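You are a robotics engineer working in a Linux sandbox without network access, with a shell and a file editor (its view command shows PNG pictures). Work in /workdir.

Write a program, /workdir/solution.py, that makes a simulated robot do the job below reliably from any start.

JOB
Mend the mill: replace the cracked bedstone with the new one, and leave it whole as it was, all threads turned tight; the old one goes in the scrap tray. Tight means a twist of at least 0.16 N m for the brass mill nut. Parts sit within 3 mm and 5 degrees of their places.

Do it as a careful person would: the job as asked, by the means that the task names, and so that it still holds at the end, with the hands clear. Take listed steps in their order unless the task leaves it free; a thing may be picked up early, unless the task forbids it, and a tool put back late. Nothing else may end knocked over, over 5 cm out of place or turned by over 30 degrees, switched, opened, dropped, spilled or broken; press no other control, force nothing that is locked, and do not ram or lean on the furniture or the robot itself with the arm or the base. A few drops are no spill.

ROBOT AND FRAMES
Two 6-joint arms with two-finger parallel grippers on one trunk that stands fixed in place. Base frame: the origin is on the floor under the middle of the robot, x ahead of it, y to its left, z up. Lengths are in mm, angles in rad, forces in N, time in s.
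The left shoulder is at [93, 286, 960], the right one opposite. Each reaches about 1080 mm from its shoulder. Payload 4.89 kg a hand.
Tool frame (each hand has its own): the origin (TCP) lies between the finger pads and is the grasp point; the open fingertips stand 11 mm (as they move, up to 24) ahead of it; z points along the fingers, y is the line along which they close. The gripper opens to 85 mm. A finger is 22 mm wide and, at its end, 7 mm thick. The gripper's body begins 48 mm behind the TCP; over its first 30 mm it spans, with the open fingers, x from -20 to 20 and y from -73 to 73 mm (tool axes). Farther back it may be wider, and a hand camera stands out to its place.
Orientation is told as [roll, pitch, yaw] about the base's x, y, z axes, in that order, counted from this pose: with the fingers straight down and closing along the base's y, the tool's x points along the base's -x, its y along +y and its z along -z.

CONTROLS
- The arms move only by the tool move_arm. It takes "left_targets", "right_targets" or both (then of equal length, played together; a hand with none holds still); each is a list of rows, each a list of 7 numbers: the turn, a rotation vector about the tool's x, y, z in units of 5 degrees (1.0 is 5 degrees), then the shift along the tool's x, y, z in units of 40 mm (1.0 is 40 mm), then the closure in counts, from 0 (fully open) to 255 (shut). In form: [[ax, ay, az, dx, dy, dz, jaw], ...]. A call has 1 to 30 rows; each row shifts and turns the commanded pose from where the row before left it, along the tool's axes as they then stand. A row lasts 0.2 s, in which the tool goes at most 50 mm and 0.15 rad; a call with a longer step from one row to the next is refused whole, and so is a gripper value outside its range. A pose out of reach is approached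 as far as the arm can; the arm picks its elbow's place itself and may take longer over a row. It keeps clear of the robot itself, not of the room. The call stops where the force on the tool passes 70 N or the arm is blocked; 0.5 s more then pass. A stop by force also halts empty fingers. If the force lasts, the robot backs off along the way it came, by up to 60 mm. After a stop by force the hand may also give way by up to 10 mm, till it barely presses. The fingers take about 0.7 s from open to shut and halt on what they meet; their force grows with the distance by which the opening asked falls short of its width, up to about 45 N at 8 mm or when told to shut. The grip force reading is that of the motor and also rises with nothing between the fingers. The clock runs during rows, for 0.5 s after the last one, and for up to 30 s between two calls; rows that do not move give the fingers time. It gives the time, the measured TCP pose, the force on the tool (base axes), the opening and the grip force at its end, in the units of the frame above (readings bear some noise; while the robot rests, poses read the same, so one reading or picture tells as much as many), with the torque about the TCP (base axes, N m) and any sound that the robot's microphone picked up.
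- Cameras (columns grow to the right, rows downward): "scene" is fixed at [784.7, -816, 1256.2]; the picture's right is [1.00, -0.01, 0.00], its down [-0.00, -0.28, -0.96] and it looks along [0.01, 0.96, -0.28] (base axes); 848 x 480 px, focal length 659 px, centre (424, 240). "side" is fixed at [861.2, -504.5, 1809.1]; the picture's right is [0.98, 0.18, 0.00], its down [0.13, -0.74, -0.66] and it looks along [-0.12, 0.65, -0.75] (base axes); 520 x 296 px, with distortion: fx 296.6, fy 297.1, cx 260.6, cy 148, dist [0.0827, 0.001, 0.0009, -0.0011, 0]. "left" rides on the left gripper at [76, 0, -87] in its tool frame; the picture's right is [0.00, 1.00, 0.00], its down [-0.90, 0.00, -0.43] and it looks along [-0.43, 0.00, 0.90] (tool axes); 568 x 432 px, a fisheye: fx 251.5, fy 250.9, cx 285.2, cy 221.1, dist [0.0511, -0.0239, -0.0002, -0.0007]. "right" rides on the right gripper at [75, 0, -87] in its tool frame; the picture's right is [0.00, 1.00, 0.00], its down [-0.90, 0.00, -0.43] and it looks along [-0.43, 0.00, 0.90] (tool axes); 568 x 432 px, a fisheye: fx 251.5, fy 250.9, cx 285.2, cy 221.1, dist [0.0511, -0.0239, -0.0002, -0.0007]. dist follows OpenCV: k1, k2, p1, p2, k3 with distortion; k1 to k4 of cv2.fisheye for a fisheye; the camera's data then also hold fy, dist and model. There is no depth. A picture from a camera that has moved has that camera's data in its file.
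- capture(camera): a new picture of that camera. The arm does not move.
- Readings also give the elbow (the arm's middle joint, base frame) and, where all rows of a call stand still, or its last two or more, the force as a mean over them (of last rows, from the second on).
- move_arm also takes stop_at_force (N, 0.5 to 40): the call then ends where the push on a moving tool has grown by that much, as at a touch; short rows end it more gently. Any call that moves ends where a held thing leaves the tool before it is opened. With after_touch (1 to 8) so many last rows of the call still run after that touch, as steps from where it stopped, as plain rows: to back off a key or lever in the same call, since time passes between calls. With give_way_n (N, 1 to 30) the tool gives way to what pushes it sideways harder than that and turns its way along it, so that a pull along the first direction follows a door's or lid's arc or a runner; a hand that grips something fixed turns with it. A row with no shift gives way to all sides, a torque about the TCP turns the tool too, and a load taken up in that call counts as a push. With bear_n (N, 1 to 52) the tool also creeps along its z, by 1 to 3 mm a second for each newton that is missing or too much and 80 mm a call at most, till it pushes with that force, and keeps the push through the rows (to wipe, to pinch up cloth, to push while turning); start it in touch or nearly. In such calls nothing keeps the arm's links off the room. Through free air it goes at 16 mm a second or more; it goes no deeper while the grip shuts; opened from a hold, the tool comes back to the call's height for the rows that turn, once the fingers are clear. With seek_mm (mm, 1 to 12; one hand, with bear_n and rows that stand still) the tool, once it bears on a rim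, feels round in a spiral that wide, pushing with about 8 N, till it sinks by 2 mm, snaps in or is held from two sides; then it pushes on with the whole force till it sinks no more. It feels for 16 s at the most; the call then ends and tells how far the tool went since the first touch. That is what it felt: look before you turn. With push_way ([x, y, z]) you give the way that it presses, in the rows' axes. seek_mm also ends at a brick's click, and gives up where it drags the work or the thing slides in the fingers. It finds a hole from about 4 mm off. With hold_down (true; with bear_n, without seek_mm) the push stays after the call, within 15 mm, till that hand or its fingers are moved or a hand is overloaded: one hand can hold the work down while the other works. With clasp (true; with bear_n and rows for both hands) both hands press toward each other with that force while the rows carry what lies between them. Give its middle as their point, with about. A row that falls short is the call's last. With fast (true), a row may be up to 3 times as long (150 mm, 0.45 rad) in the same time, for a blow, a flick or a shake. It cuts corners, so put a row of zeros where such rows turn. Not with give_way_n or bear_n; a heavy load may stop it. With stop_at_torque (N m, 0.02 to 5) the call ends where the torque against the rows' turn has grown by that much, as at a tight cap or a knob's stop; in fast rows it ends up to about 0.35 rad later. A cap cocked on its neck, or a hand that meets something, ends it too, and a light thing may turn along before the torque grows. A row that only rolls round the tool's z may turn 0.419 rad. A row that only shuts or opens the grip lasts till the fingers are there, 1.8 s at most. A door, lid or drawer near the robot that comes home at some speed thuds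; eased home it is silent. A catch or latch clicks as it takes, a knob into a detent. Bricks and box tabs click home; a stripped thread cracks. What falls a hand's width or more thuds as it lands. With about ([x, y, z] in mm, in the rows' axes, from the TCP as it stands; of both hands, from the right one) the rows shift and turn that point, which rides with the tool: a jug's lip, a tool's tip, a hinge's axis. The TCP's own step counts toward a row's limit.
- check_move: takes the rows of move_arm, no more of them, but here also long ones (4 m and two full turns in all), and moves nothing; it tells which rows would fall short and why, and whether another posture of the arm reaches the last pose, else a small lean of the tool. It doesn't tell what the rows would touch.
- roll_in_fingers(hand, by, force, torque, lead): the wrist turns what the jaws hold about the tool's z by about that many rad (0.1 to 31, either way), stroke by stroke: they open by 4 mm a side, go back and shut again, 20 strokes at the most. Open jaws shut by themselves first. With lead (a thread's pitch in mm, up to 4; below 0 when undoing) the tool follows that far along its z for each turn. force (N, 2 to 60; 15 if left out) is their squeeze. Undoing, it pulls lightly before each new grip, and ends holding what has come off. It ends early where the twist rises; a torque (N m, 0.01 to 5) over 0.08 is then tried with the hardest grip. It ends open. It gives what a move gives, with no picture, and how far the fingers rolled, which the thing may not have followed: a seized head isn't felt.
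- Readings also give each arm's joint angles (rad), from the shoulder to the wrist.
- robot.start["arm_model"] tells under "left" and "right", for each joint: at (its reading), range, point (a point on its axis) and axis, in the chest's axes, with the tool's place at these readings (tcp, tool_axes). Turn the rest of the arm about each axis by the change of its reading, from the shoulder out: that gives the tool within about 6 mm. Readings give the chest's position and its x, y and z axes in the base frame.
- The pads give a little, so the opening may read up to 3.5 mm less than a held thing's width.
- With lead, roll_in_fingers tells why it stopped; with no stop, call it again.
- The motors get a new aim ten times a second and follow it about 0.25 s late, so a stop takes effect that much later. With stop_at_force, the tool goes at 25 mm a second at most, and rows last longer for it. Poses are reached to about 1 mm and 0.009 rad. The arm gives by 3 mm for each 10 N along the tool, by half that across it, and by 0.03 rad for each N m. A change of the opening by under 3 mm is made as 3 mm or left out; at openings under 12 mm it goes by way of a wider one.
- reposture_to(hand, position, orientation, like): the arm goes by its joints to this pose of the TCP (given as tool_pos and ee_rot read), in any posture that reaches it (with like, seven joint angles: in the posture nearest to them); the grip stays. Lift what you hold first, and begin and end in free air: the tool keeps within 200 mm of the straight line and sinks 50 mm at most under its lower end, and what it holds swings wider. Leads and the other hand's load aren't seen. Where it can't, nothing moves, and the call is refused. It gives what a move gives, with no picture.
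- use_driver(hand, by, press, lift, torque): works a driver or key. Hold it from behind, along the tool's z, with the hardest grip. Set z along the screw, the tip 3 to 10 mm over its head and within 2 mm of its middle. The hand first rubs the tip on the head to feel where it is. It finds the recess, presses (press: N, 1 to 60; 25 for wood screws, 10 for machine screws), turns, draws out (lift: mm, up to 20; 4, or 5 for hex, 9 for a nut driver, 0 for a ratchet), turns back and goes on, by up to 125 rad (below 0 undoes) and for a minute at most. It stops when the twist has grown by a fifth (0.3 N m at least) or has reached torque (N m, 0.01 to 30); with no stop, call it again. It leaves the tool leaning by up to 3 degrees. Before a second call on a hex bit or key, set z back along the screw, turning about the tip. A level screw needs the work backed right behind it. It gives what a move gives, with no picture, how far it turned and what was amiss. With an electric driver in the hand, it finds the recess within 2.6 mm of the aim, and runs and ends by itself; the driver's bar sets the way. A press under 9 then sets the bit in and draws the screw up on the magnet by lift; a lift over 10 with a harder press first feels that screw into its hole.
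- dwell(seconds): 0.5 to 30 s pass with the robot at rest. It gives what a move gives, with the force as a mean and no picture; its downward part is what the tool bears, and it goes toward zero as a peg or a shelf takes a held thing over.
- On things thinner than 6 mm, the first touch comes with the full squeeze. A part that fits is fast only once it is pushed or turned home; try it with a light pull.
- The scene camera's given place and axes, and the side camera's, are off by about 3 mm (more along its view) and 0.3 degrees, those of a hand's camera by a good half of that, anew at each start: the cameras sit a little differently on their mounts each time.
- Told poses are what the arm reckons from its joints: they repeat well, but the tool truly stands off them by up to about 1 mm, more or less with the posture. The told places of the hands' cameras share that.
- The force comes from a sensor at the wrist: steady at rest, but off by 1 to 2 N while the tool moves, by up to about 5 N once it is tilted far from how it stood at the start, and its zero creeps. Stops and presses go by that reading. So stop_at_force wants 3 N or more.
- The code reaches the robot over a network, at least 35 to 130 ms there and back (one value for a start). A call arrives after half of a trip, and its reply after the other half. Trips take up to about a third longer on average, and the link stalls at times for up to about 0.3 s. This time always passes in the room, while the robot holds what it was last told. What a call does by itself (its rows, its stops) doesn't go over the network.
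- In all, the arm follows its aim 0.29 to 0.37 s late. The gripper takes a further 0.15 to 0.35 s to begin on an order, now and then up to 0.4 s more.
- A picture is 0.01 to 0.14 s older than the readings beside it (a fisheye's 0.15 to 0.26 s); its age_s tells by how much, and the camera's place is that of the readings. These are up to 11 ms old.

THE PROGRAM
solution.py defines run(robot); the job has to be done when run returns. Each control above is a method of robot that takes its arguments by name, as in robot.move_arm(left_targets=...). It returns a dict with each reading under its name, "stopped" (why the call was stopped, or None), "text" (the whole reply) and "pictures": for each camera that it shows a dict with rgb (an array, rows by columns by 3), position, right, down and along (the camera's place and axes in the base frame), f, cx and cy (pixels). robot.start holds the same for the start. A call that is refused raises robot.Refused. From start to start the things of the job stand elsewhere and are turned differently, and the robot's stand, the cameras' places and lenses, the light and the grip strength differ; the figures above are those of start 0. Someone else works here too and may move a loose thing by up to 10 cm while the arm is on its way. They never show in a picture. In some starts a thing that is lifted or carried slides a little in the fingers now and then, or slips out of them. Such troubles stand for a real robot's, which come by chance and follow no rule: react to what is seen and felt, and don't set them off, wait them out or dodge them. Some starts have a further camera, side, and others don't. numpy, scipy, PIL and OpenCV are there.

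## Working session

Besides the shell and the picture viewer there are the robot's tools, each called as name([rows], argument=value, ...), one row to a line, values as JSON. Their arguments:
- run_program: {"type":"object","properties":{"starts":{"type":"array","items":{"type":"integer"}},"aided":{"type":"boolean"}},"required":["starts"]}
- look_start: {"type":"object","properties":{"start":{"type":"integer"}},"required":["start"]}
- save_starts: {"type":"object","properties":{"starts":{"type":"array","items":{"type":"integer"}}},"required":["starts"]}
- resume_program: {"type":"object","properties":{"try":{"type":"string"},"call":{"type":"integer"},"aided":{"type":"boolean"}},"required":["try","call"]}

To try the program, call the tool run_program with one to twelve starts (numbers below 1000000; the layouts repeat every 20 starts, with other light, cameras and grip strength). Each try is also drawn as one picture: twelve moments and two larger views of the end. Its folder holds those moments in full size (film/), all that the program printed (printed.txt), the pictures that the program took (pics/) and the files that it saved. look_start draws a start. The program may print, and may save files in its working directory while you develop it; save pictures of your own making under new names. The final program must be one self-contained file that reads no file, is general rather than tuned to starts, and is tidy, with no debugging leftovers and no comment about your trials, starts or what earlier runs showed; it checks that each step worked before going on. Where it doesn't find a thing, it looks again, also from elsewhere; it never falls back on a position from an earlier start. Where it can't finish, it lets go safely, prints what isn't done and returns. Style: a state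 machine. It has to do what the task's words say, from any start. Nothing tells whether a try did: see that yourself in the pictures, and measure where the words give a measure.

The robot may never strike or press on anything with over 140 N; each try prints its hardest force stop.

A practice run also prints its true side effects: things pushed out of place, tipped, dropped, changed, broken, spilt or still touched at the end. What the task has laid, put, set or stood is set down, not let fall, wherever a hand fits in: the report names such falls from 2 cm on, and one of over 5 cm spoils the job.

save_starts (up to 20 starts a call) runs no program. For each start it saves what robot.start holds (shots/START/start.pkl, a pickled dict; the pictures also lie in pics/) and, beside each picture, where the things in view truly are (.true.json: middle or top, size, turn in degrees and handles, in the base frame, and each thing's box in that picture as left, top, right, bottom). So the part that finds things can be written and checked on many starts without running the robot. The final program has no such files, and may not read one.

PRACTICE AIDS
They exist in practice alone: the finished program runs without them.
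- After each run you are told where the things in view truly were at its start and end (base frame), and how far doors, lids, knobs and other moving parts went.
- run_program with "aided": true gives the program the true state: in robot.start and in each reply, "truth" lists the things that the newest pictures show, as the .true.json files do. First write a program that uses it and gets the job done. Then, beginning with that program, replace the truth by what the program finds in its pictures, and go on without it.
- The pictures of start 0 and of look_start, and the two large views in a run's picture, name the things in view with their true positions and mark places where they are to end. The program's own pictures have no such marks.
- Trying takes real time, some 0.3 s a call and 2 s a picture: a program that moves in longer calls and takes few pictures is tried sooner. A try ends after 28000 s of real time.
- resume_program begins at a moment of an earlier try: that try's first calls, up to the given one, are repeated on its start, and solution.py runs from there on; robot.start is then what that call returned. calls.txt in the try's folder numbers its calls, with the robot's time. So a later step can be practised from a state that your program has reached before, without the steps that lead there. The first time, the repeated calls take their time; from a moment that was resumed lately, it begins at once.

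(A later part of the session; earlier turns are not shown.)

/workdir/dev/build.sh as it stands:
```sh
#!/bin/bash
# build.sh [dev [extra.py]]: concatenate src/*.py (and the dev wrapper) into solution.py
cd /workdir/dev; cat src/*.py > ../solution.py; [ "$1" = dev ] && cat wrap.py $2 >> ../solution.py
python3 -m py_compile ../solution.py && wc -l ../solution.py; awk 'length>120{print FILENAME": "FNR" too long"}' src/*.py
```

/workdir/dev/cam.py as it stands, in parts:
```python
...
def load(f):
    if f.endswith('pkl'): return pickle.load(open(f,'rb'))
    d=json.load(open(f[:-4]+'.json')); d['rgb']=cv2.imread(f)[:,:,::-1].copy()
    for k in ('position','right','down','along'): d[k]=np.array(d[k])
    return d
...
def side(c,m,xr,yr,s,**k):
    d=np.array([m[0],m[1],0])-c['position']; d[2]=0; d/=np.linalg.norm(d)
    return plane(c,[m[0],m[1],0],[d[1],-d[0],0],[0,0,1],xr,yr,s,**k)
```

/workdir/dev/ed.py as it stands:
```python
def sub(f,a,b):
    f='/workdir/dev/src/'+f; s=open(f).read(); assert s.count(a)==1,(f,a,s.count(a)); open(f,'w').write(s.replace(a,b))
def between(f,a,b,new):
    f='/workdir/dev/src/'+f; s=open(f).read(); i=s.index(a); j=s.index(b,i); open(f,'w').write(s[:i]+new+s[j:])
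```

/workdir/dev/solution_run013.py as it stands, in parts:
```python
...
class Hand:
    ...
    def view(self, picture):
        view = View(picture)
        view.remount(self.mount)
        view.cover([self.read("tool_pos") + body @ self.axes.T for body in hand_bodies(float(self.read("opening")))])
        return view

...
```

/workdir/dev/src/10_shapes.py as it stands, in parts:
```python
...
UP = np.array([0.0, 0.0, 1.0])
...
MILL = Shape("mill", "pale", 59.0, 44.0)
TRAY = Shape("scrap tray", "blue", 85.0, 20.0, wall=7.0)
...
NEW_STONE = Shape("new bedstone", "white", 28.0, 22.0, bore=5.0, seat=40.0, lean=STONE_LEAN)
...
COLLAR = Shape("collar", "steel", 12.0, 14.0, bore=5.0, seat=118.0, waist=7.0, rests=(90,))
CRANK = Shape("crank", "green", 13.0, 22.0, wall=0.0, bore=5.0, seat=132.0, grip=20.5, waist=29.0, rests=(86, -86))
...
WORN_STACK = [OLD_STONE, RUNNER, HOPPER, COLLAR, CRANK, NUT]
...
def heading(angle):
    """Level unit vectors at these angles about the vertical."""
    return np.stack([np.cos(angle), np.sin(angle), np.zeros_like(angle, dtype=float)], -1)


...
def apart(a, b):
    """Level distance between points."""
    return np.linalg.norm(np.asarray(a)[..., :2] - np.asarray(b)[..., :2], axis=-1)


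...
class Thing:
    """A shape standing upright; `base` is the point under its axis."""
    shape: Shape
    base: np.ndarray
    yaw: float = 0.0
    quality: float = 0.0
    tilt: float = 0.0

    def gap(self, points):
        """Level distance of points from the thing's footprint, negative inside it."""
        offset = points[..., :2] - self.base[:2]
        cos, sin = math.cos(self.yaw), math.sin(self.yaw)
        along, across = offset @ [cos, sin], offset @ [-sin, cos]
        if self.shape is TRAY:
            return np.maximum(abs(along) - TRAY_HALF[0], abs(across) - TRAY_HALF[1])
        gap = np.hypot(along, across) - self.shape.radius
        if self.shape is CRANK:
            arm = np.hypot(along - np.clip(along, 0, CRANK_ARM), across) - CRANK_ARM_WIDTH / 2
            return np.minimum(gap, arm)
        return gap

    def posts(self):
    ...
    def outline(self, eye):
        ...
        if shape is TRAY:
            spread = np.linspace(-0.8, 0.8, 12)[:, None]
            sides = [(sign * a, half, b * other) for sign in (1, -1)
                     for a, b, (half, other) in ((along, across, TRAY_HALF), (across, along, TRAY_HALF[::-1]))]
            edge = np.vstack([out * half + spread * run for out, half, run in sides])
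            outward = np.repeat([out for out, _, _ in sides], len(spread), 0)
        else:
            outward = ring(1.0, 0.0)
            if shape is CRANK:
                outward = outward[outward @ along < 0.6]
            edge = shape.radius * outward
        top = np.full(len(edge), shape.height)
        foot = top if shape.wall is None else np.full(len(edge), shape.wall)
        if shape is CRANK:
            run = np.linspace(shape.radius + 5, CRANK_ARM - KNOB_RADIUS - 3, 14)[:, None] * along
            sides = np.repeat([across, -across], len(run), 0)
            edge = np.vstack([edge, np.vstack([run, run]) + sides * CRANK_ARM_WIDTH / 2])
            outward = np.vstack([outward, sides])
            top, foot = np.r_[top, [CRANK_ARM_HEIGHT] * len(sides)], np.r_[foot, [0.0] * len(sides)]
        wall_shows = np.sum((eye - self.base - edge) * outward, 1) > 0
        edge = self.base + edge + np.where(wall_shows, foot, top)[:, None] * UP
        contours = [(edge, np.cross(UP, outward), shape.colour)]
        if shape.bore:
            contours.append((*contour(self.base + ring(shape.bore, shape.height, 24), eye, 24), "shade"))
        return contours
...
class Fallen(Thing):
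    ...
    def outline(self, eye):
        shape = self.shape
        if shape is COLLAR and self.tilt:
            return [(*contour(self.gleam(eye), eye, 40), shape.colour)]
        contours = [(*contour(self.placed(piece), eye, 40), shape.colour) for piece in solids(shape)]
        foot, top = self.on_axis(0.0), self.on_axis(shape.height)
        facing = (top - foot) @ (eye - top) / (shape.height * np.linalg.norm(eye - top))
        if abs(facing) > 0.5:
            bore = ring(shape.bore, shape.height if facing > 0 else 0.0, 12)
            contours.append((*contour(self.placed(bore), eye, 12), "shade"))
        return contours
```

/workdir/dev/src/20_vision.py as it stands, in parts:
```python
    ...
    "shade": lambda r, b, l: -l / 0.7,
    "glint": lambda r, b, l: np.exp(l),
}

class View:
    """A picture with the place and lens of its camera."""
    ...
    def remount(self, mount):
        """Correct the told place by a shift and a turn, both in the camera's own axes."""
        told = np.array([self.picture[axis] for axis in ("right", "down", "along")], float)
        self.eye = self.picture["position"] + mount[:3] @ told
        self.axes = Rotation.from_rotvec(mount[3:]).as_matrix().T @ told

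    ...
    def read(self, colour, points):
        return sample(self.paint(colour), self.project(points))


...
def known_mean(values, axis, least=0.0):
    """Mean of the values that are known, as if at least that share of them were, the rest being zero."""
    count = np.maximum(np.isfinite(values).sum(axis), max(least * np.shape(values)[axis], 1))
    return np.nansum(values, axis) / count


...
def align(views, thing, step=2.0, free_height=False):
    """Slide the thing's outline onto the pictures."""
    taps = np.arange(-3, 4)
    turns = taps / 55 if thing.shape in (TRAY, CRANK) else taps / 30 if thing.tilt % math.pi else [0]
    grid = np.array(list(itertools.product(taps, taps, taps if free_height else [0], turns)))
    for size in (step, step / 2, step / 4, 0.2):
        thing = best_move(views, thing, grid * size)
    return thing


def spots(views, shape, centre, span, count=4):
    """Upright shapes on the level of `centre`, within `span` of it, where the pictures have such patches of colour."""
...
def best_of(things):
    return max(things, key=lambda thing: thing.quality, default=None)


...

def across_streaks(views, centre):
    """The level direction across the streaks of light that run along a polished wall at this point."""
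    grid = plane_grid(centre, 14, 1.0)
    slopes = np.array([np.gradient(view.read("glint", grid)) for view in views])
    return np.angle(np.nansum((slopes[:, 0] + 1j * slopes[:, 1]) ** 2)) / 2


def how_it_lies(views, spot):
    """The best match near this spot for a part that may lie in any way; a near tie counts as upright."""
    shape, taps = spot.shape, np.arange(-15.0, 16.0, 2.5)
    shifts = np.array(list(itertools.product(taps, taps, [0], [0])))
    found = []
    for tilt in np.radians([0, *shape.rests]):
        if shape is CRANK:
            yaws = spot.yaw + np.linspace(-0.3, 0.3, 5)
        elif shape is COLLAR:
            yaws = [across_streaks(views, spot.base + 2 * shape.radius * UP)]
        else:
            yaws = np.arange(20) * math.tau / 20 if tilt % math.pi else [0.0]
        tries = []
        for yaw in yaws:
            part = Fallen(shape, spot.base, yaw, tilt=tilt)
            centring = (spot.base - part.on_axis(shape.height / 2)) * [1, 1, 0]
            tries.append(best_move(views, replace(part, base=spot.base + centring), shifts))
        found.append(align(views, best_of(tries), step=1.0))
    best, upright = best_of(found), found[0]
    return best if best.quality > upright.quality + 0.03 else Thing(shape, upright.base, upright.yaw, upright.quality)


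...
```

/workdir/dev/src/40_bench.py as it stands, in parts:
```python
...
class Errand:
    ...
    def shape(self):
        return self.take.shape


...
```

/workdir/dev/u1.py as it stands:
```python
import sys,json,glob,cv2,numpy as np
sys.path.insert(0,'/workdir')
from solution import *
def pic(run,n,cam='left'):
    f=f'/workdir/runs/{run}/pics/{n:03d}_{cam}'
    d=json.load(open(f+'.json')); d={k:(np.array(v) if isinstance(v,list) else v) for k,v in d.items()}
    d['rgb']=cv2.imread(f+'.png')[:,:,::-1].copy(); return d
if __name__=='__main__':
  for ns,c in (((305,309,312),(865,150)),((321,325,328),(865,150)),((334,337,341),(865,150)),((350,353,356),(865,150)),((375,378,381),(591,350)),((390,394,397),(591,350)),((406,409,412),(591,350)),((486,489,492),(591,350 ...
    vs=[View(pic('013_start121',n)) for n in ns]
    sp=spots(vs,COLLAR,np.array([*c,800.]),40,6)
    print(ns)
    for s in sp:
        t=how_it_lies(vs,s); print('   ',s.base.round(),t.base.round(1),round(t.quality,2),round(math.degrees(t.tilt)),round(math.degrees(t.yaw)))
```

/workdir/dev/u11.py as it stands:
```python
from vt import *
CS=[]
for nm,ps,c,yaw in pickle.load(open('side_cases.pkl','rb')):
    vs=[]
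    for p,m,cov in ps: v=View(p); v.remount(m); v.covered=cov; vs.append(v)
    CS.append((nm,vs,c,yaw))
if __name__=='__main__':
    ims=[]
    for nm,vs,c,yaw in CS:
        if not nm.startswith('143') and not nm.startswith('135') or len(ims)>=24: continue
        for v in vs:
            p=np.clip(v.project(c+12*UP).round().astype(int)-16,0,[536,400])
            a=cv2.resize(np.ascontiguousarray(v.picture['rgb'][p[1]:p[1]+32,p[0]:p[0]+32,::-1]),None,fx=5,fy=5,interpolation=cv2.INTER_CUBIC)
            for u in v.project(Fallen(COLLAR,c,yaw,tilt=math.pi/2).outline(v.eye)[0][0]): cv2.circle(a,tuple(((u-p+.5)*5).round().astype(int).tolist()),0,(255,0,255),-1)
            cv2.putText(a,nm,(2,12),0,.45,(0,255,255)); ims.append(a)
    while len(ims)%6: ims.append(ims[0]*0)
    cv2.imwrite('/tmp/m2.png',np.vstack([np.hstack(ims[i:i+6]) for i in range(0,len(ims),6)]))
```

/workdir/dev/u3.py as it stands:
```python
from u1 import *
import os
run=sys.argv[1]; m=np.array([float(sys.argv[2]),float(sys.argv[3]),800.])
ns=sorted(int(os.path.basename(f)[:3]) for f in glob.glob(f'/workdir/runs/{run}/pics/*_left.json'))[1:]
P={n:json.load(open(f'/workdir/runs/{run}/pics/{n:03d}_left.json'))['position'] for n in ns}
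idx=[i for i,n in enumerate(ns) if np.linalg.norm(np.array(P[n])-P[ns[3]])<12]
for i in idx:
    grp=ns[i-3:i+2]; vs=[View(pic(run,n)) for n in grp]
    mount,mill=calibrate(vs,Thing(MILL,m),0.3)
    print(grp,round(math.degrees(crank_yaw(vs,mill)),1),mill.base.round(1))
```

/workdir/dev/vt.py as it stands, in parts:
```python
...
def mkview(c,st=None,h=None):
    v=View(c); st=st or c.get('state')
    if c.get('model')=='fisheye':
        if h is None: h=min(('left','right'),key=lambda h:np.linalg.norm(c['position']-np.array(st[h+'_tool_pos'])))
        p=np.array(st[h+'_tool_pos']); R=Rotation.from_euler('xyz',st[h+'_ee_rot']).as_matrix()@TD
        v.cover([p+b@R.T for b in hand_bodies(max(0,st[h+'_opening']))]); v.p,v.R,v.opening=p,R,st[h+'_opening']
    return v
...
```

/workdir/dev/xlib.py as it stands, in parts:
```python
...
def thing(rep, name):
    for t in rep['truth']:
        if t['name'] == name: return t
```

```bash
cd /workdir/dev; python3 - <<'E'
from ed import sub, between
import re
p='src/20_vision.py'; s=open(p).read()
a=s.index('def across_streaks'); b=s.index('def how_it_lies')
s=s[:a]+'''def streak_yaw(views, part):
    """The yaw of a lying polished part, by the streaks of light that run along its axis."""
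    yaws, angles = np.radians(np.arange(0, 180, 5.0))[:, None, None], np.linspace(-0.9, 0.9, 15)[:, None, None]
    wall = part.shape.radius * (np.sin(angles) * heading(yaws) + (1 + np.cos(angles)) * UP)
    lines = part.base + wall + np.linspace(-3, 3, 7)[:, None] * heading(yaws + math.pi / 2)
    unevenness = known_mean(np.hstack([view.read("shade", lines).std(-1) for view in views]), 1)
    return float(yaws.flat[np.argmin(unevenness)])


'''+s[b:]
open(p,'w').write(s)
sub('20_vision.py','''        if shape is CRANK:
            yaws = spot.yaw + np.linspace(-0.3, 0.3, 5)
        elif shape is COLLAR:
            yaws = [across_streaks(views, spot.base + 2 * shape.radius * UP)]
        else:
            yaws = np.arange(20) * math.tau / 20 if tilt % math.pi else [0.0]
        tries = []
        for yaw in yaws:
''','''        yaws = np.arange(20) * math.tau / 20 if tilt % math.pi else [0.0]
        tries = []
        for yaw in spot.yaw + np.linspace(-0.3, 0.3, 5) if shape is CRANK else yaws:
''')
sub('20_vision.py','''        found.append(align(views, best_of(tries), step=1.0))
''','''        part = align(views, best_of(tries), step=1.0)
        found.append(align(views, replace(part, yaw=streak_yaw(views, part)), step=1.0) if part.gleams else part)
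''')
sub('20_vision.py','''    "glint": lambda r, b, l: np.exp(l),
''','')
sub('20_vision.py','''    turns = taps / 55 if thing.shape in (TRAY, CRANK) else taps / 30 if thing.tilt % math.pi else [0]
''','''    lying = thing.tilt % math.pi and not thing.gleams
    turns = taps / 55 if thing.shape in (TRAY, CRANK) else taps / 30 if lying else [0]
''')
sub('10_shapes.py','''        if shape is COLLAR and self.tilt:
''','''        if self.gleams:
''')
sub('10_shapes.py','''    tilt: float = 0.0

    def gap(self, points):''','''    tilt: float = 0.0

    @property
    def gleams(self):
        """Whether it shows by a strip of light alone, as the polished collar does on its side."""
        return self.shape is COLLAR and self.tilt != 0

    def gap(self, points):''')
E
./build.sh; diff <(cat src_old4/*.py) <(cat src/*.py); cat > u13.py <<'E'
from u11 import *
o=[]
for nm,vs,c,yaw in CS:
    t=how_it_lies(vs,spots(vs,COLLAR,c,30,1)[0])
    o.append((math.degrees(t.tilt),t.quality,apart(t.base,c),abs((math.degrees(t.yaw-yaw)+90)%180-90)))
o=np.array(o); np.set_printoptions(precision=2); print(len(o),'tilt,q,pos,yaw min',o.min(0),'max',o.max(0))
D=pickle.load(open('drops.pkl','rb')); o=[]
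for d in D:
    if d['name']!='collar': continue
    vs=[mkview(c,h=c['hand']) for c in d['cs'][1:]]
    for v in vs: v.remount(d['mount'])
    c=np.r_[d['t']['centre'][:2],d['se']['things']['mill'][0][2]]; t=how_it_lies(vs,spots(vs,COLLAR,c,30,1)[0]); o.append((t.tilt,t.quality,apart(t.base,c)))
o=np.array(o); print('upright',len(o),o.min(0),o.max(0))
o=[]
for run,true,ps,base,yaw,q in pickle.load(open('collar_cases.pkl','rb')):
    if true: continue
    vs=[]
    for p,m,cov in ps: v=View(p); v.remount(m); v.covered=cov; vs.append(v)
    o.append(how_it_lies(vs,Thing(COLLAR,base)).quality)
print('false',np.sort(o))
E
timeout 560 python3 u13.py 2>&1 | tail -8 | cut -c1-250
```

```text
1597 ../solution.py
113a114,118
>     @property
>     def gleams(self):
>         """Whether it shows by a strip of light alone, as the polished collar does on its side."""
>         return self.shape is COLLAR and self.tilt != 0
> 
213a219,225
>     def gleam(self, eye):
>         """Points on that strip of a lying part's polished wall which mirrors the room, where the rest mirrors wood."""
>         ends, across = [self.on_axis(0.0), self.on_axis(self.shape.height)], heading(self.yaw)
>         sight = eye - ends[0]
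>         angles = math.atan2(sight @ across, sight[2]) / 2 + np.linspace(-0.75, 0.75, 7)[:, None]
>         return np.vstack([end + self.shape.radius * (np.sin(angles) * across + np.cos(angles) * UP) for end in ends])
> 
215a228,229
>         if self.gleams:
>             return [(*contour(self.gleam(eye), eye, 40), shape.colour)]
363c377,378
<     turns = taps / 55 if thing.shape in (TRAY, CRANK) else taps / 30 if thing.tilt % math.pi else [0]
---
>     lying = thing.tilt % math.pi and not thing.gleams
>     turns = taps / 55 if thing.shape in (TRAY, CRANK) else taps / 30 if lying else [0]
403a419,427
> def streak_yaw(views, part):
>     """The yaw of a lying polished part, by the streaks of light that run along its axis."""
>     yaws, angles = np.radians(np.arange(0, 180, 5.0))[:, None, None], np.linspace(-0.9, 0.9, 15)[:, None, None]
>     wall = part.shape.radius * (np.sin(angles) * heading(yaws) + (1 + np.cos(angles)) * UP)
>     lines = part.base + wall + np.linspace(-3, 3, 7)[:, None] * heading(yaws + math.pi / 2)
>     unevenness = known_mean(np.hstack([view.read("shade", lines).std(-1) for view in views]), 1)
>     return float(yaws.flat[np.argmin(unevenness)])
> 
> 
416c440,441
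<         found.append(align(views, best_of(tries), step=1.0))
---
>         part = align(views, best_of(tries), step=1.0)
>         found.append(align(views, replace(part, yaw=streak_yaw(views, part)), step=1.0) if part.gleams else part)
774a800
> CRANK_DRAG = 0.025      # how far the nut turns the crank along as it gets tight
872c898
<             azimuth = self.bench.crank_yaw - turn
---
>             azimuth = self.bench.crank_yaw + CRANK_DRAG - turn
38 tilt,q,pos,yaw min [90.    0.5   0.35  0.  ] max [90.    0.72  3.29  4.  ]
upright 9 [0.   0.57 0.56] [0.   0.69 2.06]
false [0.31 0.37 0.38 0.39 0.39 0.4  0.4  0.4  0.41 0.41 0.42 0.42 0.42 0.43 0.43 0.44 0.44 0.47 0.48 0.48 0.55]
```

```bash
cd /workdir/dev; cat > u14.py <<'E'
import pickle,glob,sys,math,collections,numpy as np
TN={'nut':'brass mill nut','collar':'steel collar','crank':'green crank','hopper':'copper hopper','runner stone':'red runner stone','cracked bedstone':'cracked bedstone','new bedstone':'bedstone'}
G=collections.defaultdict(list); lost=[]
for r in sorted(glob.glob('/workdir/runs/0*')):
    k=int(r.split('/')[-1][:3])
    if not 8<=k<=12: continue
    L=pickle.load(open(r+'/log.pkl','rb')); T={}; prev=None
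    for e in L:
        if e['kind']=='call':
            T.update({t['name']:t for t in e['reply'].get('truth') or []}); continue
        if prev and prev['name']=='search' and prev['kind']=='state' and e['kind']=='state':
            nm=prev['errand'][1]; tr=T[TN[nm]]; c=e['things'].get(nm)
            if c is None: lost.append((r[-11:],nm,tr['tilt'],tr['centre']))
            else: G[nm,int(round(tr['tilt']/10)*10)].append((c[2],math.degrees(c[3])))
        prev=e
for k,v in sorted(G.items()):
    v=np.array(v); print(k,len(v),'q min %.2f med %.2f'%(v[:,0].min(),np.median(v[:,0])),'read as',sorted(set(v[:,1].round().astype(int).tolist())))
print(lost)
E
python3 u14.py 2>&1 | cut -c1-700
```

```text
('collar', 0) 2 q min 0.68 med 0.71 read as [0]
('collar', 180) 1 q min 0.62 med 0.62 read as [0]
('cracked bedstone', 0) 1 q min 0.68 med 0.68 read as [0]
('crank', 0) 7 q min 0.50 med 0.51 read as [0]
('crank', 90) 42 q min 0.30 med 0.31 read as [-86, 86]
('hopper', 0) 10 q min 0.40 med 0.53 read as [0]
('hopper', 70) 38 q min 0.70 med 0.72 read as [66]
('hopper', 170) 1 q min 0.67 med 0.67 read as [180]
('hopper', 180) 12 q min 0.74 med 0.75 read as [180]
('new bedstone', 0) 3 q min 0.64 med 0.65 read as [0]
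('nut', 0) 11 q min 0.66 med 0.76 read as [0]
('nut', 30) 2 q min 0.68 med 0.73 read as [180]
('nut', 90) 10 q min 0.73 med 0.77 read as [90]
('nut', 150) 1 q min 0.66 med 0.66 read as [90]
('nut', 180) 16 q min 0.77 med 0.79 read as [180]
('runner stone', 0) 3 q min 0.58 med 0.59 read as [0]
('runner stone', 80) 1 q min 0.62 med 0.62 read as [0]
[('009_start69', 'hopper', 66, [457.0, 881.0, 23.0]), ('009_start76', 'cracked bedstone', 0, [408.0, 193.0, 11.0]), ('010_start84', 'nut', 0, [732.0, 234.0, 970.0])]
```

```bash
cd /workdir/dev; cat > u15.py <<'E'
from vt import *
SH={s.name:s for s in [MILL,TRAY,NEW_STONE,*WORN_STACK]}
for d in pickle.load(open('drops.pkl','rb')):
    if d['t']['tilt'] in (0,180): continue
    sh=SH[d['name']]; vs=[mkview(c,h=c['hand']) for c in d['cs'][1:]]
    for v in vs: v.remount(d['mount'])
    c=np.r_[d['t']['centre'][:2],d['se']['things']['mill'][0][2]]
    b=best_of(how_it_lies(vs,s) for s in spots(vs,sh,c,60,6))
    print(d['run'],d['name'][:6],d['t']['tilt'],'-> %.0f q%.2f'%(math.degrees(b.tilt),b.quality),end=' | ')
print()
import collections
for r in sorted(glob.glob('/workdir/runs/0*')):
    if not 8<=int(r.split('/')[-1][:3])<=12: continue
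    L=pickle.load(open(r+'/log.pkl','rb')); prev=None; q=[]; T={}
    for e in L:
        if e['kind']=='call': T.update({t['name']:t for t in e['reply'].get('truth') or []}); continue
        if prev and prev['name']=='search' and e['kind']=='state':
            c=e['things'].get(prev['errand'][1])
            if c and prev['errand'][1]=='crank' and c[3]: q.append(round(c[2],2))
            if c and prev['errand'][1]=='runner stone' and 20<T['red runner stone']['tilt']<160: print(r[-11:],'runner',T['red runner stone']['centre'],c[0])
        prev=e
    if q: print(r[-11:],'crank lying q',len(q),min(q),max(q))
E
timeout 560 python3 u15.py 2>&1 | cut -c1-700 | head -30
```

```text
54 crank 86 -> -86 q0.56 | 54 hopper 163 -> 160 q0.69 | 55 crank 86 -> 86 q0.55 | 56 nut 90 -> 90 q0.81 | 57 crank 86 -> -86 q0.54 | 58 crank 86 -> -86 q0.58 | 58 hopper 66 -> 66 q0.67 | 59 hopper 163 -> 160 q0.65 | 60 crank 86 -> -86 q0.58 | 60 hopper 160 -> 160 q0.65 | 60 runner 90 -> 90 q0.47 | 61 crank 86 -> 86 q0.55 | 61 hopper 66 -> 66 q0.68 | 62 crank 86 -> 86 q0.54 | 63 crank 86 -> -86 q0.56 | 64 crank 68 -> 86 q0.52 | 
008_start66 crank lying q 38 0.3 0.31
008_start67 runner [605.0, 339.0, 845.0] [656.9 353.9 799.9]
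008_start67 crank lying q 2 0.56 0.6
009_start70 crank lying q 2 0.58 0.59
```

```bash
cd /workdir/dev; ./build.sh; grep -c "_LOG\|pickle\|truth\|throwaway" ../solution.py; tail -3 ../solution.py; md5sum ../solution.py
```

```text
1597 ../solution.py
0

def run(robot):
    Job(robot).run()
9dcbd1f46384f8b7359fa21ab676bfea  ../solution.py
```

run_program(starts=[121,144,145,146,147,148,149,150,151,152,153,154], aided=false)

```text
start 121: the program ran to its end; ended at 822 s after 390 calls; force stops 0; side effects: none; picture: runs/015_start121/film.png
truly, at the start (base frame, mm): green mill middle [744.0, 233.0, 884.0], turned -25.0 degrees; bedstone middle [873.0, 173.0, 811.0], turned 57.0 degrees; red runner stone middle [744.0, 233.0, 873.0], turned -25.0 degrees; copper hopper middle [744.0, 233.0, 901.0], turned -25.0 degrees; steel collar middle [744.0, 233.0, 925.0], turned -25.0 degrees; green crank middle [773.0, 220.0, 953.0], turned -25.0 degrees; brass mill nut middle [744.0, 233.0, 963.0], turned -25.0 degrees; cracked bedstone middle [744.0, 233.0, 851.0], turned -25.0 degrees; scrap top [909.0, 53.0, 804.0], turned 45.0 degrees; agate burnisher middle [762.0, 395.0, 806.0], turned 135.0 degrees; finished olive panel middle [693.0, 601.0, 809.0], turned -47.0 degrees; beech paint case middle [332.0, 629.0, 817.0], turned -45.0 degrees; varnish brush middle [792.0, 406.0, 806.0], turned 135.0 degrees
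truly, at the end (base frame, mm): green mill middle [745.0, 233.0, 884.0], turned -25.0 degrees; bedstone middle [745.0, 233.0, 851.0], turned 129.0 degrees; red runner stone middle [745.0, 233.0, 873.0], turned -22.0 degrees; copper hopper middle [745.0, 232.0, 901.0], turned -16.0 degrees; steel collar middle [745.0, 232.0, 925.0], turned -24.0 degrees; green crank middle [773.0, 220.0, 953.0], turned -25.0 degrees; brass mill nut middle [745.0, 233.0, 963.0], turned -78.0 degrees; cracked bedstone middle [906.0, 47.0, 815.0], turned -7.0 degrees; scrap top [909.0, 53.0, 804.0], turned 45.0 degrees
truly, parts that move: water mister trigger turns from 0 (shut) to 20 (open) degrees: -0 at the start, -0 to -0 on the way, -0 at the end; cloth drawer slides from 0 (shut) to 340 (open) mm: 0 at the start, 0 to 0 on the way, 0 at the end; card drawer slides from 0 (shut) to 340 (open) mm: 0 at the start, 0 to 0 on the way, 0 at the end; gilding drawer slides from 0 (shut) to 340 (open) mm: 0 at the start, 0 to 0 on the way, 0 at the end
lay_down: the left hand was stopped: stopped in row 5 (left hand): the held thing left the tool; the commanded pose is now the measured one
lay_down: the left hand was stopped: stopped in row 3 (left hand): the held thing left the tool; the commanded pose is now the measured one
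lift: the runner stone slipped from the fingers
The mill is mended and the cracked bedstone lies in the scrap tray.

start 144: the program ran to its end; ended at 688 s after 321 calls; force stops 0; side effects: none; picture: runs/015_start144/film.png
truly, at the start (base frame, mm): green mill middle [732.0, 234.0, 884.0], turned -120.0 degrees; bedstone middle [927.0, 211.0, 811.0], turned 15.0 degrees; red runner stone middle [732.0, 234.0, 873.0], turned -120.0 degrees; copper hopper middle [732.0, 234.0, 901.0], turned -120.0 degrees; steel collar middle [732.0, 234.0, 925.0], turned -120.0 degrees; green crank middle [716.0, 207.0, 953.0], turned -120.0 degrees; brass mill nut middle [732.0, 234.0, 963.0], turned -120.0 degrees; cracked bedstone middle [732.0, 234.0, 851.0], turned -120.0 degrees; scrap top [952.0, 24.0, 804.0], turned 139.0 degrees; beech paint case middle [438.0, 594.0, 817.0], turned -45.0 degrees
truly, at the end (base frame, mm): green mill middle [732.0, 234.0, 884.0], turned -120.0 degrees; bedstone middle [732.0, 233.0, 851.0], turned 55.0 degrees; red runner stone middle [732.0, 235.0, 873.0], turned -119.0 degrees; copper hopper middle [732.0, 234.0, 901.0], turned -119.0 degrees; steel collar middle [733.0, 234.0, 925.0], turned -121.0 degrees; green crank middle [717.0, 207.0, 953.0], turned -120.0 degrees; brass mill nut middle [732.0, 234.0, 963.0], turned -165.0 degrees; cracked bedstone middle [960.0, 25.0, 815.0], turned -96.0 degrees; scrap top [952.0, 24.0, 804.0], turned 139.0 degrees; beech paint case middle [438.0, 594.0, 817.0], turned -45.0 degrees
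truly, parts that move: card drawer slides from 0 (shut) to 340 (open) mm: 0 at the start, 0 to 0 on the way, 0 at the end; gilding drawer slides from 0 (shut) to 340 (open) mm: 0 at the start, 0 to 0 on the way, 0 at the end; water mister trigger turns from 0 (shut) to 20 (open) degrees: -0 at the start, -0 to -0 on the way, -0 at the end; cloth drawer slides from 0 (shut) to 340 (open) mm: 0 at the start, 0 to 0 on the way, 0 at the end
The mill is mended and the cracked bedstone lies in the scrap tray.

start 145: the program ran to its end; ended at 687 s after 324 calls; force stops 0; side effects: none; picture: runs/015_start145/film.png
truly, at the start (base frame, mm): green mill middle [745.0, 305.0, 884.0], turned -23.0 degrees; bedstone middle [858.0, 180.0, 811.0], turned -47.0 degrees; red runner stone middle [745.0, 305.0, 873.0], turned -23.0 degrees; copper hopper middle [745.0, 305.0, 901.0], turned -23.0 degrees; steel collar middle [745.0, 305.0, 925.0], turned -23.0 degrees; green crank middle [774.0, 292.0, 953.0], turned -23.0 degrees; brass mill nut middle [745.0, 305.0, 963.0], turned -23.0 degrees; cracked bedstone middle [745.0, 305.0, 851.0], turned -23.0 degrees; scrap top [950.0, 62.0, 804.0], turned -5.0 degrees; beech paint case middle [403.0, 629.0, 817.0], turned -45.0 degrees; gilded panel middle [665.0, 700.0, 809.0], turned -44.0 degrees; finished olive panel middle [764.0, 601.0, 809.0], turned -47.0 degrees; gessoed panel middle [566.0, 799.0, 809.0], turned -46.0 degrees
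truly, at the end (base frame, mm): green mill middle [745.0, 304.0, 884.0], turned -23.0 degrees; bedstone middle [744.0, 304.0, 851.0], turned -49.0 degrees; red runner stone middle [746.0, 304.0, 873.0], turned -23.0 degrees; copper hopper middle [746.0, 304.0, 901.0], turned -23.0 degrees; steel collar middle [745.0, 304.0, 925.0], turned -36.0 degrees; green crank middle [774.0, 292.0, 953.0], turned -24.0 degrees; brass mill nut middle [745.0, 304.0, 963.0], turned -68.0 degrees; cracked bedstone middle [952.0, 70.0, 815.0], turned -17.0 degrees; scrap top [950.0, 62.0, 804.0], turned -5.0 degrees; beech paint case middle [403.0, 629.0, 817.0], turned -45.0 degrees
truly, parts that move: card drawer slides from 0 (shut) to 340 (open) mm: 0 at the start, 0 to 0 on the way, 0 at the end; gilding drawer slides from 0 (shut) to 340 (open) mm: 0 at the start, 0 to 0 on the way, 0 at the end; water mister trigger turns from 0 (shut) to 20 (open) degrees: -0 at the start, -0 to -0 on the way, -0 at the end; cloth drawer slides from 0 (shut) to 340 (open) mm: 0 at the start, 0 to 0 on the way, 0 at the end
The mill is mended and the cracked bedstone lies in the scrap tray.

start 146: the program ran to its end; ended at 732 s after 335 calls; force stops 0; side effects: none; picture: runs/015_start146/film.png
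truly, at the start (base frame, mm): green mill middle [779.0, 186.0, 884.0], turned -75.0 degrees; bedstone middle [908.0, 36.0, 811.0], turned 109.0 degrees; red runner stone middle [779.0, 186.0, 873.0], turned -75.0 degrees; copper hopper middle [779.0, 186.0, 901.0], turned -75.0 degrees; steel collar middle [779.0, 186.0, 925.0], turned -75.0 degrees; green crank middle [787.0, 156.0, 953.0], turned -75.0 degrees; brass mill nut middle [779.0, 186.0, 963.0], turned -75.0 degrees; cracked bedstone middle [779.0, 186.0, 851.0], turned -75.0 degrees; scrap top [1015.0, -53.0, 804.0], turned 45.0 degrees
truly, at the end (base frame, mm): green mill middle [779.0, 186.0, 884.0], turned -76.0 degrees; bedstone middle [779.0, 186.0, 851.0], turned -175.0 degrees; red runner stone middle [780.0, 186.0, 873.0], turned -70.0 degrees; copper hopper middle [779.0, 186.0, 901.0], turned -77.0 degrees; steel collar middle [779.0, 187.0, 925.0], turned -71.0 degrees; green crank middle [786.0, 156.0, 953.0], turned -77.0 degrees; brass mill nut middle [779.0, 186.0, 963.0], turned -138.0 degrees; cracked bedstone middle [1016.0, -56.0, 815.0], turned -104.0 degrees; scrap top [1015.0, -53.0, 804.0], turned 45.0 degrees; beech paint case middle [438.0, 523.0, 817.0], turned -45.0 degrees
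truly, parts that move: card drawer slides from 0 (shut) to 340 (open) mm: 0 at the start, 0 to 0 on the way, 0 at the end; cloth drawer slides from 0 (shut) to 340 (open) mm: 0 at the start, 0 to 0 on the way, 0 at the end; gilding drawer slides from 0 (shut) to 340 (open) mm: 0 at the start, 0 to 0 on the way, 0 at the end; water mister trigger turns from 0 (shut) to 20 (open) degrees: -0 at the start, -0 to -0 on the way, -0 at the end
The mill is mended and the cracked bedstone lies in the scrap tray.

start 147: the program ran to its end; ended at 746 s after 347 calls; force stops 0; side effects: none; picture: runs/015_start147/film.png
truly, at the start (base frame, mm): green mill middle [752.0, 278.0, 884.0], turned -6.0 degrees; bedstone middle [913.0, 128.0, 811.0], turned 58.0 degrees; red runner stone middle [752.0, 278.0, 873.0], turned -6.0 degrees; copper hopper middle [752.0, 278.0, 901.0], turned -6.0 degrees; steel collar middle [752.0, 278.0, 925.0], turned -6.0 degrees; green crank middle [784.0, 275.0, 953.0], turned -6.0 degrees; brass mill nut middle [752.0, 278.0, 963.0], turned -6.0 degrees; cracked bedstone middle [752.0, 278.0, 851.0], turned -6.0 degrees; scrap top [1015.0, 18.0, 804.0], turned 45.0 degrees; beech paint case middle [438.0, 594.0, 817.0], turned -45.0 degrees
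truly, at the end (base frame, mm): green mill middle [752.0, 278.0, 884.0], turned -6.0 degrees; bedstone middle [752.0, 277.0, 851.0], turned 24.0 degrees; red runner stone middle [752.0, 277.0, 873.0], turned -6.0 degrees; copper hopper middle [752.0, 278.0, 901.0], turned -7.0 degrees; steel collar middle [752.0, 278.0, 925.0], turned -17.0 degrees; green crank middle [783.0, 275.0, 953.0], turned -7.0 degrees; brass mill nut middle [752.0, 278.0, 963.0], turned -54.0 degrees; cracked bedstone middle [1013.0, 14.0, 815.0], turned -9.0 degrees; scrap top [1015.0, 18.0, 804.0], turned 45.0 degrees; beech paint case middle [438.0, 594.0, 817.0], turned -45.0 degrees
truly, parts that move: card drawer slides from 0 (shut) to 340 (open) mm: 0 at the start, 0 to 0 on the way, 0 at the end; gilding drawer slides from 0 (shut) to 340 (open) mm: 0 at the start, 0 to 0 on the way, 0 at the end; water mister trigger turns from 0 (shut) to 20 (open) degrees: -0 at the start, -0 to -0 on the way, -0 at the end; cloth drawer slides from 0 (shut) to 340 (open) mm: 0 at the start, 0 to 0 on the way, 0 at the end
grip: the collar isn't between the fingers
The mill is mended and the cracked bedstone lies in the scrap tray.

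start 148: the program ran to its end; ended at 757 s after 343 calls; force stops 0; side effects: none; picture: runs/015_start148/film.png
truly, at the start (base frame, mm): green mill middle [739.0, 193.0, 884.0], turned -89.0 degrees; bedstone middle [810.0, 33.0, 811.0], turned -123.0 degrees; red runner stone middle [739.0, 193.0, 873.0], turned -89.0 degrees; copper hopper middle [739.0, 193.0, 901.0], turned -89.0 degrees; steel collar middle [739.0, 193.0, 925.0], turned -89.0 degrees; green crank middle [740.0, 162.0, 953.0], turned -89.0 degrees; brass mill nut middle [739.0, 193.0, 963.0], turned -89.0 degrees; cracked bedstone middle [739.0, 193.0, 851.0], turned -89.0 degrees; scrap top [979.0, -18.0, 804.0], turned 45.0 degrees; beech paint case middle [403.0, 559.0, 817.0], turned -45.0 degrees; gilded panel middle [665.0, 629.0, 809.0], turned -44.0 degrees; finished olive panel middle [764.0, 530.0, 809.0], turned -47.0 degrees; gessoed panel middle [566.0, 728.0, 809.0], turned -46.0 degrees
truly, at the end (base frame, mm): green mill middle [739.0, 193.0, 884.0], turned -89.0 degrees; bedstone middle [738.0, 194.0, 851.0], turned -113.0 degrees; red runner stone middle [739.0, 194.0, 873.0], turned -87.0 degrees; copper hopper middle [738.0, 194.0, 901.0], turned -83.0 degrees; steel collar middle [739.0, 194.0, 925.0], turned -88.0 degrees; green crank middle [739.0, 162.0, 953.0], turned -89.0 degrees; brass mill nut middle [739.0, 193.0, 963.0], turned -144.0 degrees; cracked bedstone middle [977.0, -17.0, 815.0], turned -133.0 degrees; scrap top [979.0, -18.0, 804.0], turned 45.0 degrees; beech paint case middle [403.0, 559.0, 817.0], turned -45.0 degrees
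truly, parts that move: card drawer slides from 0 (shut) to 340 (open) mm: 0 at the start, 0 to 0 on the way, 0 at the end; water mister trigger turns from 0 (shut) to 20 (open) degrees: -0 at the start, -0 to -0 on the way, -0 at the end; gilding drawer slides from 0 (shut) to 340 (open) mm: 0 at the start, 0 to 0 on the way, 0 at the end; cloth drawer slides from 0 (shut) to 340 (open) mm: 0 at the start, 0 to 0 on the way, 0 at the end
grip: the new bedstone isn't between the fingers
The mill is mended and the cracked bedstone lies in the scrap tray.

start 149: the program ran to its end; ended at 709 s after 314 calls; force stops 0; side effects: none; picture: runs/015_start149/film.png
truly, at the start (base frame, mm): green mill middle [777.0, 333.0, 884.0], turned -102.0 degrees; bedstone middle [888.0, 178.0, 811.0], turned -1.0 degrees; red runner stone middle [777.0, 333.0, 873.0], turned -102.0 degrees; copper hopper middle [777.0, 333.0, 901.0], turned -102.0 degrees; steel collar middle [777.0, 333.0, 925.0], turned -102.0 degrees; green crank middle [770.0, 302.0, 953.0], turned -102.0 degrees; brass mill nut middle [777.0, 333.0, 963.0], turned -102.0 degrees; cracked bedstone middle [777.0, 333.0, 851.0], turned -102.0 degrees; scrap top [1050.0, 53.0, 804.0], turned 45.0 degrees
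truly, at the end (base frame, mm): green mill middle [777.0, 333.0, 884.0], turned -102.0 degrees; bedstone middle [777.0, 332.0, 851.0], turned -2.0 degrees; red runner stone middle [777.0, 332.0, 873.0], turned -102.0 degrees; copper hopper middle [777.0, 332.0, 901.0], turned -97.0 degrees; steel collar middle [777.0, 332.0, 925.0], turned -107.0 degrees; green crank middle [770.0, 302.0, 953.0], turned -102.0 degrees; brass mill nut middle [777.0, 333.0, 963.0], turned -158.0 degrees; cracked bedstone middle [1045.0, 51.0, 815.0], turned -118.0 degrees; scrap top [1050.0, 53.0, 804.0], turned 45.0 degrees; beech paint case middle [474.0, 629.0, 817.0], turned -45.0 degrees
truly, parts that move: card drawer slides from 0 (shut) to 340 (open) mm: 0 at the start, 0 to 0 on the way, 0 at the end; gilding drawer slides from 0 (shut) to 340 (open) mm: 0 at the start, 0 to 0 on the way, 0 at the end; water mister trigger turns from 0 (shut) to 20 (open) degrees: -0 at the start, -0 to -0 on the way, -0 at the end; cloth drawer slides from 0 (shut) to 340 (open) mm: 0 at the start, 0 to 0 on the way, 0 at the end
The mill is mended and the cracked bedstone lies in the scrap tray.

start 150: the program ran to its end; ended at 701 s after 317 calls; force stops 0; side effects: none; picture: runs/015_start150/film.png
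truly, at the start (base frame, mm): green mill middle [735.0, 363.0, 884.0], turned -59.0 degrees; bedstone middle [761.0, 207.0, 811.0], turned 140.0 degrees; red runner stone middle [735.0, 363.0, 873.0], turned -59.0 degrees; copper hopper middle [735.0, 363.0, 901.0], turned -59.0 degrees; steel collar middle [735.0, 363.0, 925.0], turned -59.0 degrees; green crank middle [751.0, 336.0, 953.0], turned -59.0 degrees; brass mill nut middle [735.0, 363.0, 963.0], turned -59.0 degrees; cracked bedstone middle [735.0, 363.0, 851.0], turned -59.0 degrees; scrap top [947.0, 146.0, 804.0], turned 166.0 degrees; beech paint case middle [403.0, 700.0, 817.0], turned -45.0 degrees; gilded panel middle [665.0, 771.0, 809.0], turned -44.0 degrees; finished olive panel middle [764.0, 672.0, 809.0], turned -47.0 degrees; gessoed panel middle [566.0, 870.0, 809.0], turned -46.0 degrees
truly, at the end (base frame, mm): green mill middle [734.0, 363.0, 884.0], turned -59.0 degrees; bedstone middle [735.0, 363.0, 851.0], turned 142.0 degrees; red runner stone middle [735.0, 363.0, 873.0], turned -59.0 degrees; copper hopper middle [735.0, 363.0, 901.0], turned -54.0 degrees; steel collar middle [734.0, 363.0, 925.0], turned -59.0 degrees; green crank middle [750.0, 336.0, 953.0], turned -60.0 degrees; brass mill nut middle [734.0, 363.0, 963.0], turned -123.0 degrees; cracked bedstone middle [948.0, 152.0, 815.0], turned -34.0 degrees; scrap top [947.0, 146.0, 804.0], turned 166.0 degrees
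truly, parts that move: card drawer slides from 0 (shut) to 340 (open) mm: 0 at the start, 0 to 0 on the way, 0 at the end; gilding drawer slides from 0 (shut) to 340 (open) mm: 0 at the start, 0 to 0 on the way, 0 at the end; water mister trigger turns from 0 (shut) to 20 (open) degrees: -0 at the start, -0 to -0 on the way, -0 at the end; cloth drawer slides from 0 (shut) to 340 (open) mm: 0 at the start, 0 to 0 on the way, 0 at the end
The mill is mended and the cracked bedstone lies in the scrap tray.

start 151: the program ran to its end; ended at 1766 s after 772 calls; force stops 0; side effects: none; picture: runs/015_start151/film.png
truly, at the start (base frame, mm): green mill middle [811.0, 133.0, 884.0], turned -18.0 degrees; bedstone middle [945.0, 0.0, 811.0], turned -57.0 degrees; red runner stone middle [811.0, 133.0, 873.0], turned -18.0 degrees; copper hopper middle [811.0, 133.0, 901.0], turned -18.0 degrees; steel collar middle [811.0, 133.0, 925.0], turned -18.0 degrees; green crank middle [842.0, 124.0, 953.0], turned -18.0 degrees; brass mill nut middle [811.0, 133.0, 963.0], turned -18.0 degrees; cracked bedstone middle [811.0, 133.0, 851.0], turned -18.0 degrees; scrap top [1050.0, -88.0, 804.0], turned 45.0 degrees; beech paint case middle [474.0, 488.0, 817.0], turned -45.0 degrees
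truly, at the end (base frame, mm): green mill middle [811.0, 133.0, 884.0], turned -18.0 degrees; bedstone middle [811.0, 132.0, 851.0], turned -57.0 degrees; red runner stone middle [812.0, 133.0, 873.0], turned -19.0 degrees; copper hopper middle [810.0, 133.0, 901.0], turned -18.0 degrees; steel collar middle [811.0, 133.0, 925.0], turned -23.0 degrees; green crank middle [841.0, 123.0, 953.0], turned -18.0 degrees; brass mill nut middle [811.0, 133.0, 963.0], turned 158.0 degrees; cracked bedstone middle [1048.0, -100.0, 815.0], turned -41.0 degrees; scrap top [1050.0, -88.0, 804.0], turned 45.0 degrees; beech paint case middle [474.0, 488.0, 817.0], turned -45.0 degrees
truly, parts that move: card drawer slides from 0 (shut) to 340 (open) mm: 0 at the start, 0 to 0 on the way, 0 at the end; gilding drawer slides from 0 (shut) to 340 (open) mm: 0 at the start, 0 to 0 on the way, 0 at the end; water mister trigger turns from 0 (shut) to 20 (open) degrees: -0 at the start, -0 to -0 on the way, -0 at the end; cloth drawer slides from 0 (shut) to 340 (open) mm: 0 at the start, 0 to 0 on the way, 0 at the end
lay_down: the left hand was stopped: stopped in row 6 (left hand): the held thing left the tool; the commanded pose is now the measured one
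grip: the crank isn't between the fingers
lay_down: the left hand was stopped: stopped in row 11 (left hand): the held thing left the tool; the commanded pose is now the measured one
The mill is mended and the cracked bedstone lies in the scrap tray.

start 152: the program ran to its end; ended at 712 s after 333 calls; force stops 0; side effects: none; picture: runs/015_start152/film.png
truly, at the start (base frame, mm): green mill middle [622.0, -259.0, 884.0], turned -102.0 degrees; bedstone middle [613.0, -585.0, 811.0], turned -145.0 degrees; red runner stone middle [622.0, -259.0, 873.0], turned -102.0 degrees; copper hopper middle [622.0, -259.0, 901.0], turned -102.0 degrees; steel collar middle [622.0, -259.0, 925.0], turned -102.0 degrees; green crank middle [615.0, -290.0, 953.0], turned -102.0 degrees; brass mill nut middle [622.0, -259.0, 963.0], turned -102.0 degrees; cracked bedstone middle [622.0, -259.0, 851.0], turned -102.0 degrees; scrap top [630.0, -705.0, 804.0], turned 0.0 degrees
truly, at the end (base frame, mm): green mill middle [622.0, -259.0, 884.0], turned -102.0 degrees; bedstone middle [622.0, -258.0, 851.0], turned -111.0 degrees; red runner stone middle [622.0, -258.0, 873.0], turned -102.0 degrees; copper hopper middle [622.0, -258.0, 901.0], turned -102.0 degrees; steel collar middle [623.0, -258.0, 925.0], turned -97.0 degrees; green crank middle [615.0, -289.0, 953.0], turned -104.0 degrees; brass mill nut middle [622.0, -259.0, 963.0], turned -158.0 degrees; cracked bedstone middle [633.0, -712.0, 815.0], turned -155.0 degrees; scrap top [630.0, -705.0, 804.0], turned 0.0 degrees
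truly, parts that move: card drawer slides from 0 (shut) to 340 (open) mm: 0 at the start, 0 to 0 on the way, 0 at the end; gilding drawer slides from 0 (shut) to 340 (open) mm: 0 at the start, 0 to 0 on the way, 0 at the end; water mister trigger turns from 0 (shut) to 20 (open) degrees: -0 at the start, -0 to -0 on the way, -0 at the end; cloth drawer slides from 0 (shut) to 340 (open) mm: 0 at the start, 0 to 0 on the way, 0 at the end
The mill is mended and the cracked bedstone lies in the scrap tray.

start 153: the program ran to its end; ended at 678 s after 318 calls; force stops 0; side effects: none; picture: runs/015_start153/film.png
truly, at the start (base frame, mm): green mill middle [687.0, 401.0, 884.0], turned -19.0 degrees; bedstone middle [781.0, 281.0, 811.0], turned -176.0 degrees; red runner stone middle [687.0, 401.0, 873.0], turned -19.0 degrees; copper hopper middle [687.0, 401.0, 901.0], turned -19.0 degrees; steel collar middle [687.0, 401.0, 925.0], turned -19.0 degrees; green crank middle [717.0, 391.0, 953.0], turned -19.0 degrees; brass mill nut middle [687.0, 401.0, 963.0], turned -19.0 degrees; cracked bedstone middle [687.0, 401.0, 851.0], turned -19.0 degrees; scrap top [979.0, 124.0, 804.0], turned 45.0 degrees; beech paint case middle [403.0, 700.0, 817.0], turned -45.0 degrees; gilded panel middle [664.0, 771.0, 809.0], turned -44.0 degrees
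truly, at the end (base frame, mm): green mill middle [687.0, 401.0, 884.0], turned -19.0 degrees; bedstone middle [687.0, 400.0, 851.0], turned 155.0 degrees; red runner stone middle [687.0, 401.0, 873.0], turned -19.0 degrees; copper hopper middle [687.0, 400.0, 901.0], turned -24.0 degrees; steel collar middle [687.0, 401.0, 925.0], turned -20.0 degrees; green crank middle [717.0, 391.0, 953.0], turned -20.0 degrees; brass mill nut middle [687.0, 401.0, 963.0], turned -63.0 degrees; cracked bedstone middle [989.0, 122.0, 815.0], turned -40.0 degrees; scrap top [979.0, 124.0, 804.0], turned 45.0 degrees
truly, parts that move: card drawer slides from 0 (shut) to 340 (open) mm: 0 at the start, 0 to 0 on the way, 0 at the end; water mister trigger turns from 0 (shut) to 20 (open) degrees: -0 at the start, -0 to -0 on the way, -0 at the end; cloth drawer slides from 0 (shut) to 340 (open) mm: 0 at the start, 0 to 0 on the way, 0 at the end; gilding drawer slides from 0 (shut) to 340 (open) mm: 0 at the start, 0 to 0 on the way, 0 at the end
The mill is mended and the cracked bedstone lies in the scrap tray.

start 154: the program ran to its end; ended at 1074 s after 473 calls; force stops 0; side effects: none; picture: runs/015_start154/film.png
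truly, at the start (base frame, mm): green mill middle [767.0, 259.0, 884.0], turned -87.0 degrees; bedstone middle [865.0, 104.0, 811.0], turned -95.0 degrees; red runner stone middle [767.0, 259.0, 873.0], turned -87.0 degrees; copper hopper middle [767.0, 259.0, 901.0], turned -87.0 degrees; steel collar middle [767.0, 259.0, 925.0], turned -87.0 degrees; green crank middle [768.0, 227.0, 953.0], turned -87.0 degrees; brass mill nut middle [767.0, 259.0, 963.0], turned -87.0 degrees; cracked bedstone middle [767.0, 259.0, 851.0], turned -87.0 degrees; scrap top [979.0, 53.0, 804.0], turned 45.0 degrees; agate burnisher middle [833.0, 395.0, 806.0], turned 135.0 degrees
truly, at the end (base frame, mm): green mill middle [767.0, 258.0, 884.0], turned -86.0 degrees; bedstone middle [766.0, 258.0, 851.0], turned -81.0 degrees; red runner stone middle [767.0, 259.0, 873.0], turned -86.0 degrees; copper hopper middle [767.0, 259.0, 901.0], turned -85.0 degrees; steel collar middle [767.0, 258.0, 925.0], turned -87.0 degrees; green crank middle [769.0, 227.0, 953.0], turned -87.0 degrees; brass mill nut middle [767.0, 258.0, 963.0], turned 179.0 degrees; cracked bedstone middle [974.0, 42.0, 815.0], turned -77.0 degrees; scrap top [979.0, 53.0, 804.0], turned 45.0 degrees; beech paint case middle [403.0, 629.0, 817.0], turned -45.0 degrees
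truly, parts that move: card drawer slides from 0 (shut) to 340 (open) mm: 0 at the start, 0 to 0 on the way, 0 at the end; water mister trigger turns from 0 (shut) to 20 (open) degrees: -0 at the start, -0 to -0 on the way, -0 at the end; gilding drawer slides from 0 (shut) to 340 (open) mm: 0 at the start, 0 to 0 on the way, 0 at the end; cloth drawer slides from 0 (shut) to 340 (open) mm: 0 at the start, 0 to 0 on the way, 0 at the end
The mill is mended and the cracked bedstone lies in the scrap tray.
```

```bash
cd /workdir/dev; cp ../solution.py solution_run015.py; echo 154; python3 u3.py 015_start154 767 259; echo 151; python3 u3.py 015_start151 811 133; head -3 ../runs/015_start154/calls.txt; grep -il "crack\|strip" ../runs/015_*/calls.txt | head
```

```text
154
[6, 10, 13, 17, 21] -88.0 [766.8 257.5 799.9]
[355, 358, 361, 365, 368] -90.0 [763.8 256.4 799.8]
[511, 515, 518, 521, 524] -87.0 [767.  256.5 799.9]
151
[6, 10, 13, 17, 21] -18.0 [811.1 132.4 800. ]
[508, 511, 514, 517, 520] -22.0 [811. 132. 800.]
[662, 665, 668, 671, 674] -22.0 [810.9 131.9 800. ]
[821, 824, 827, 830, 833] -18.0 [811.1 131.8 799.9]
1 2.9 s move_arm
2 4.1 s move_arm
3 6.5 s move_arm
```

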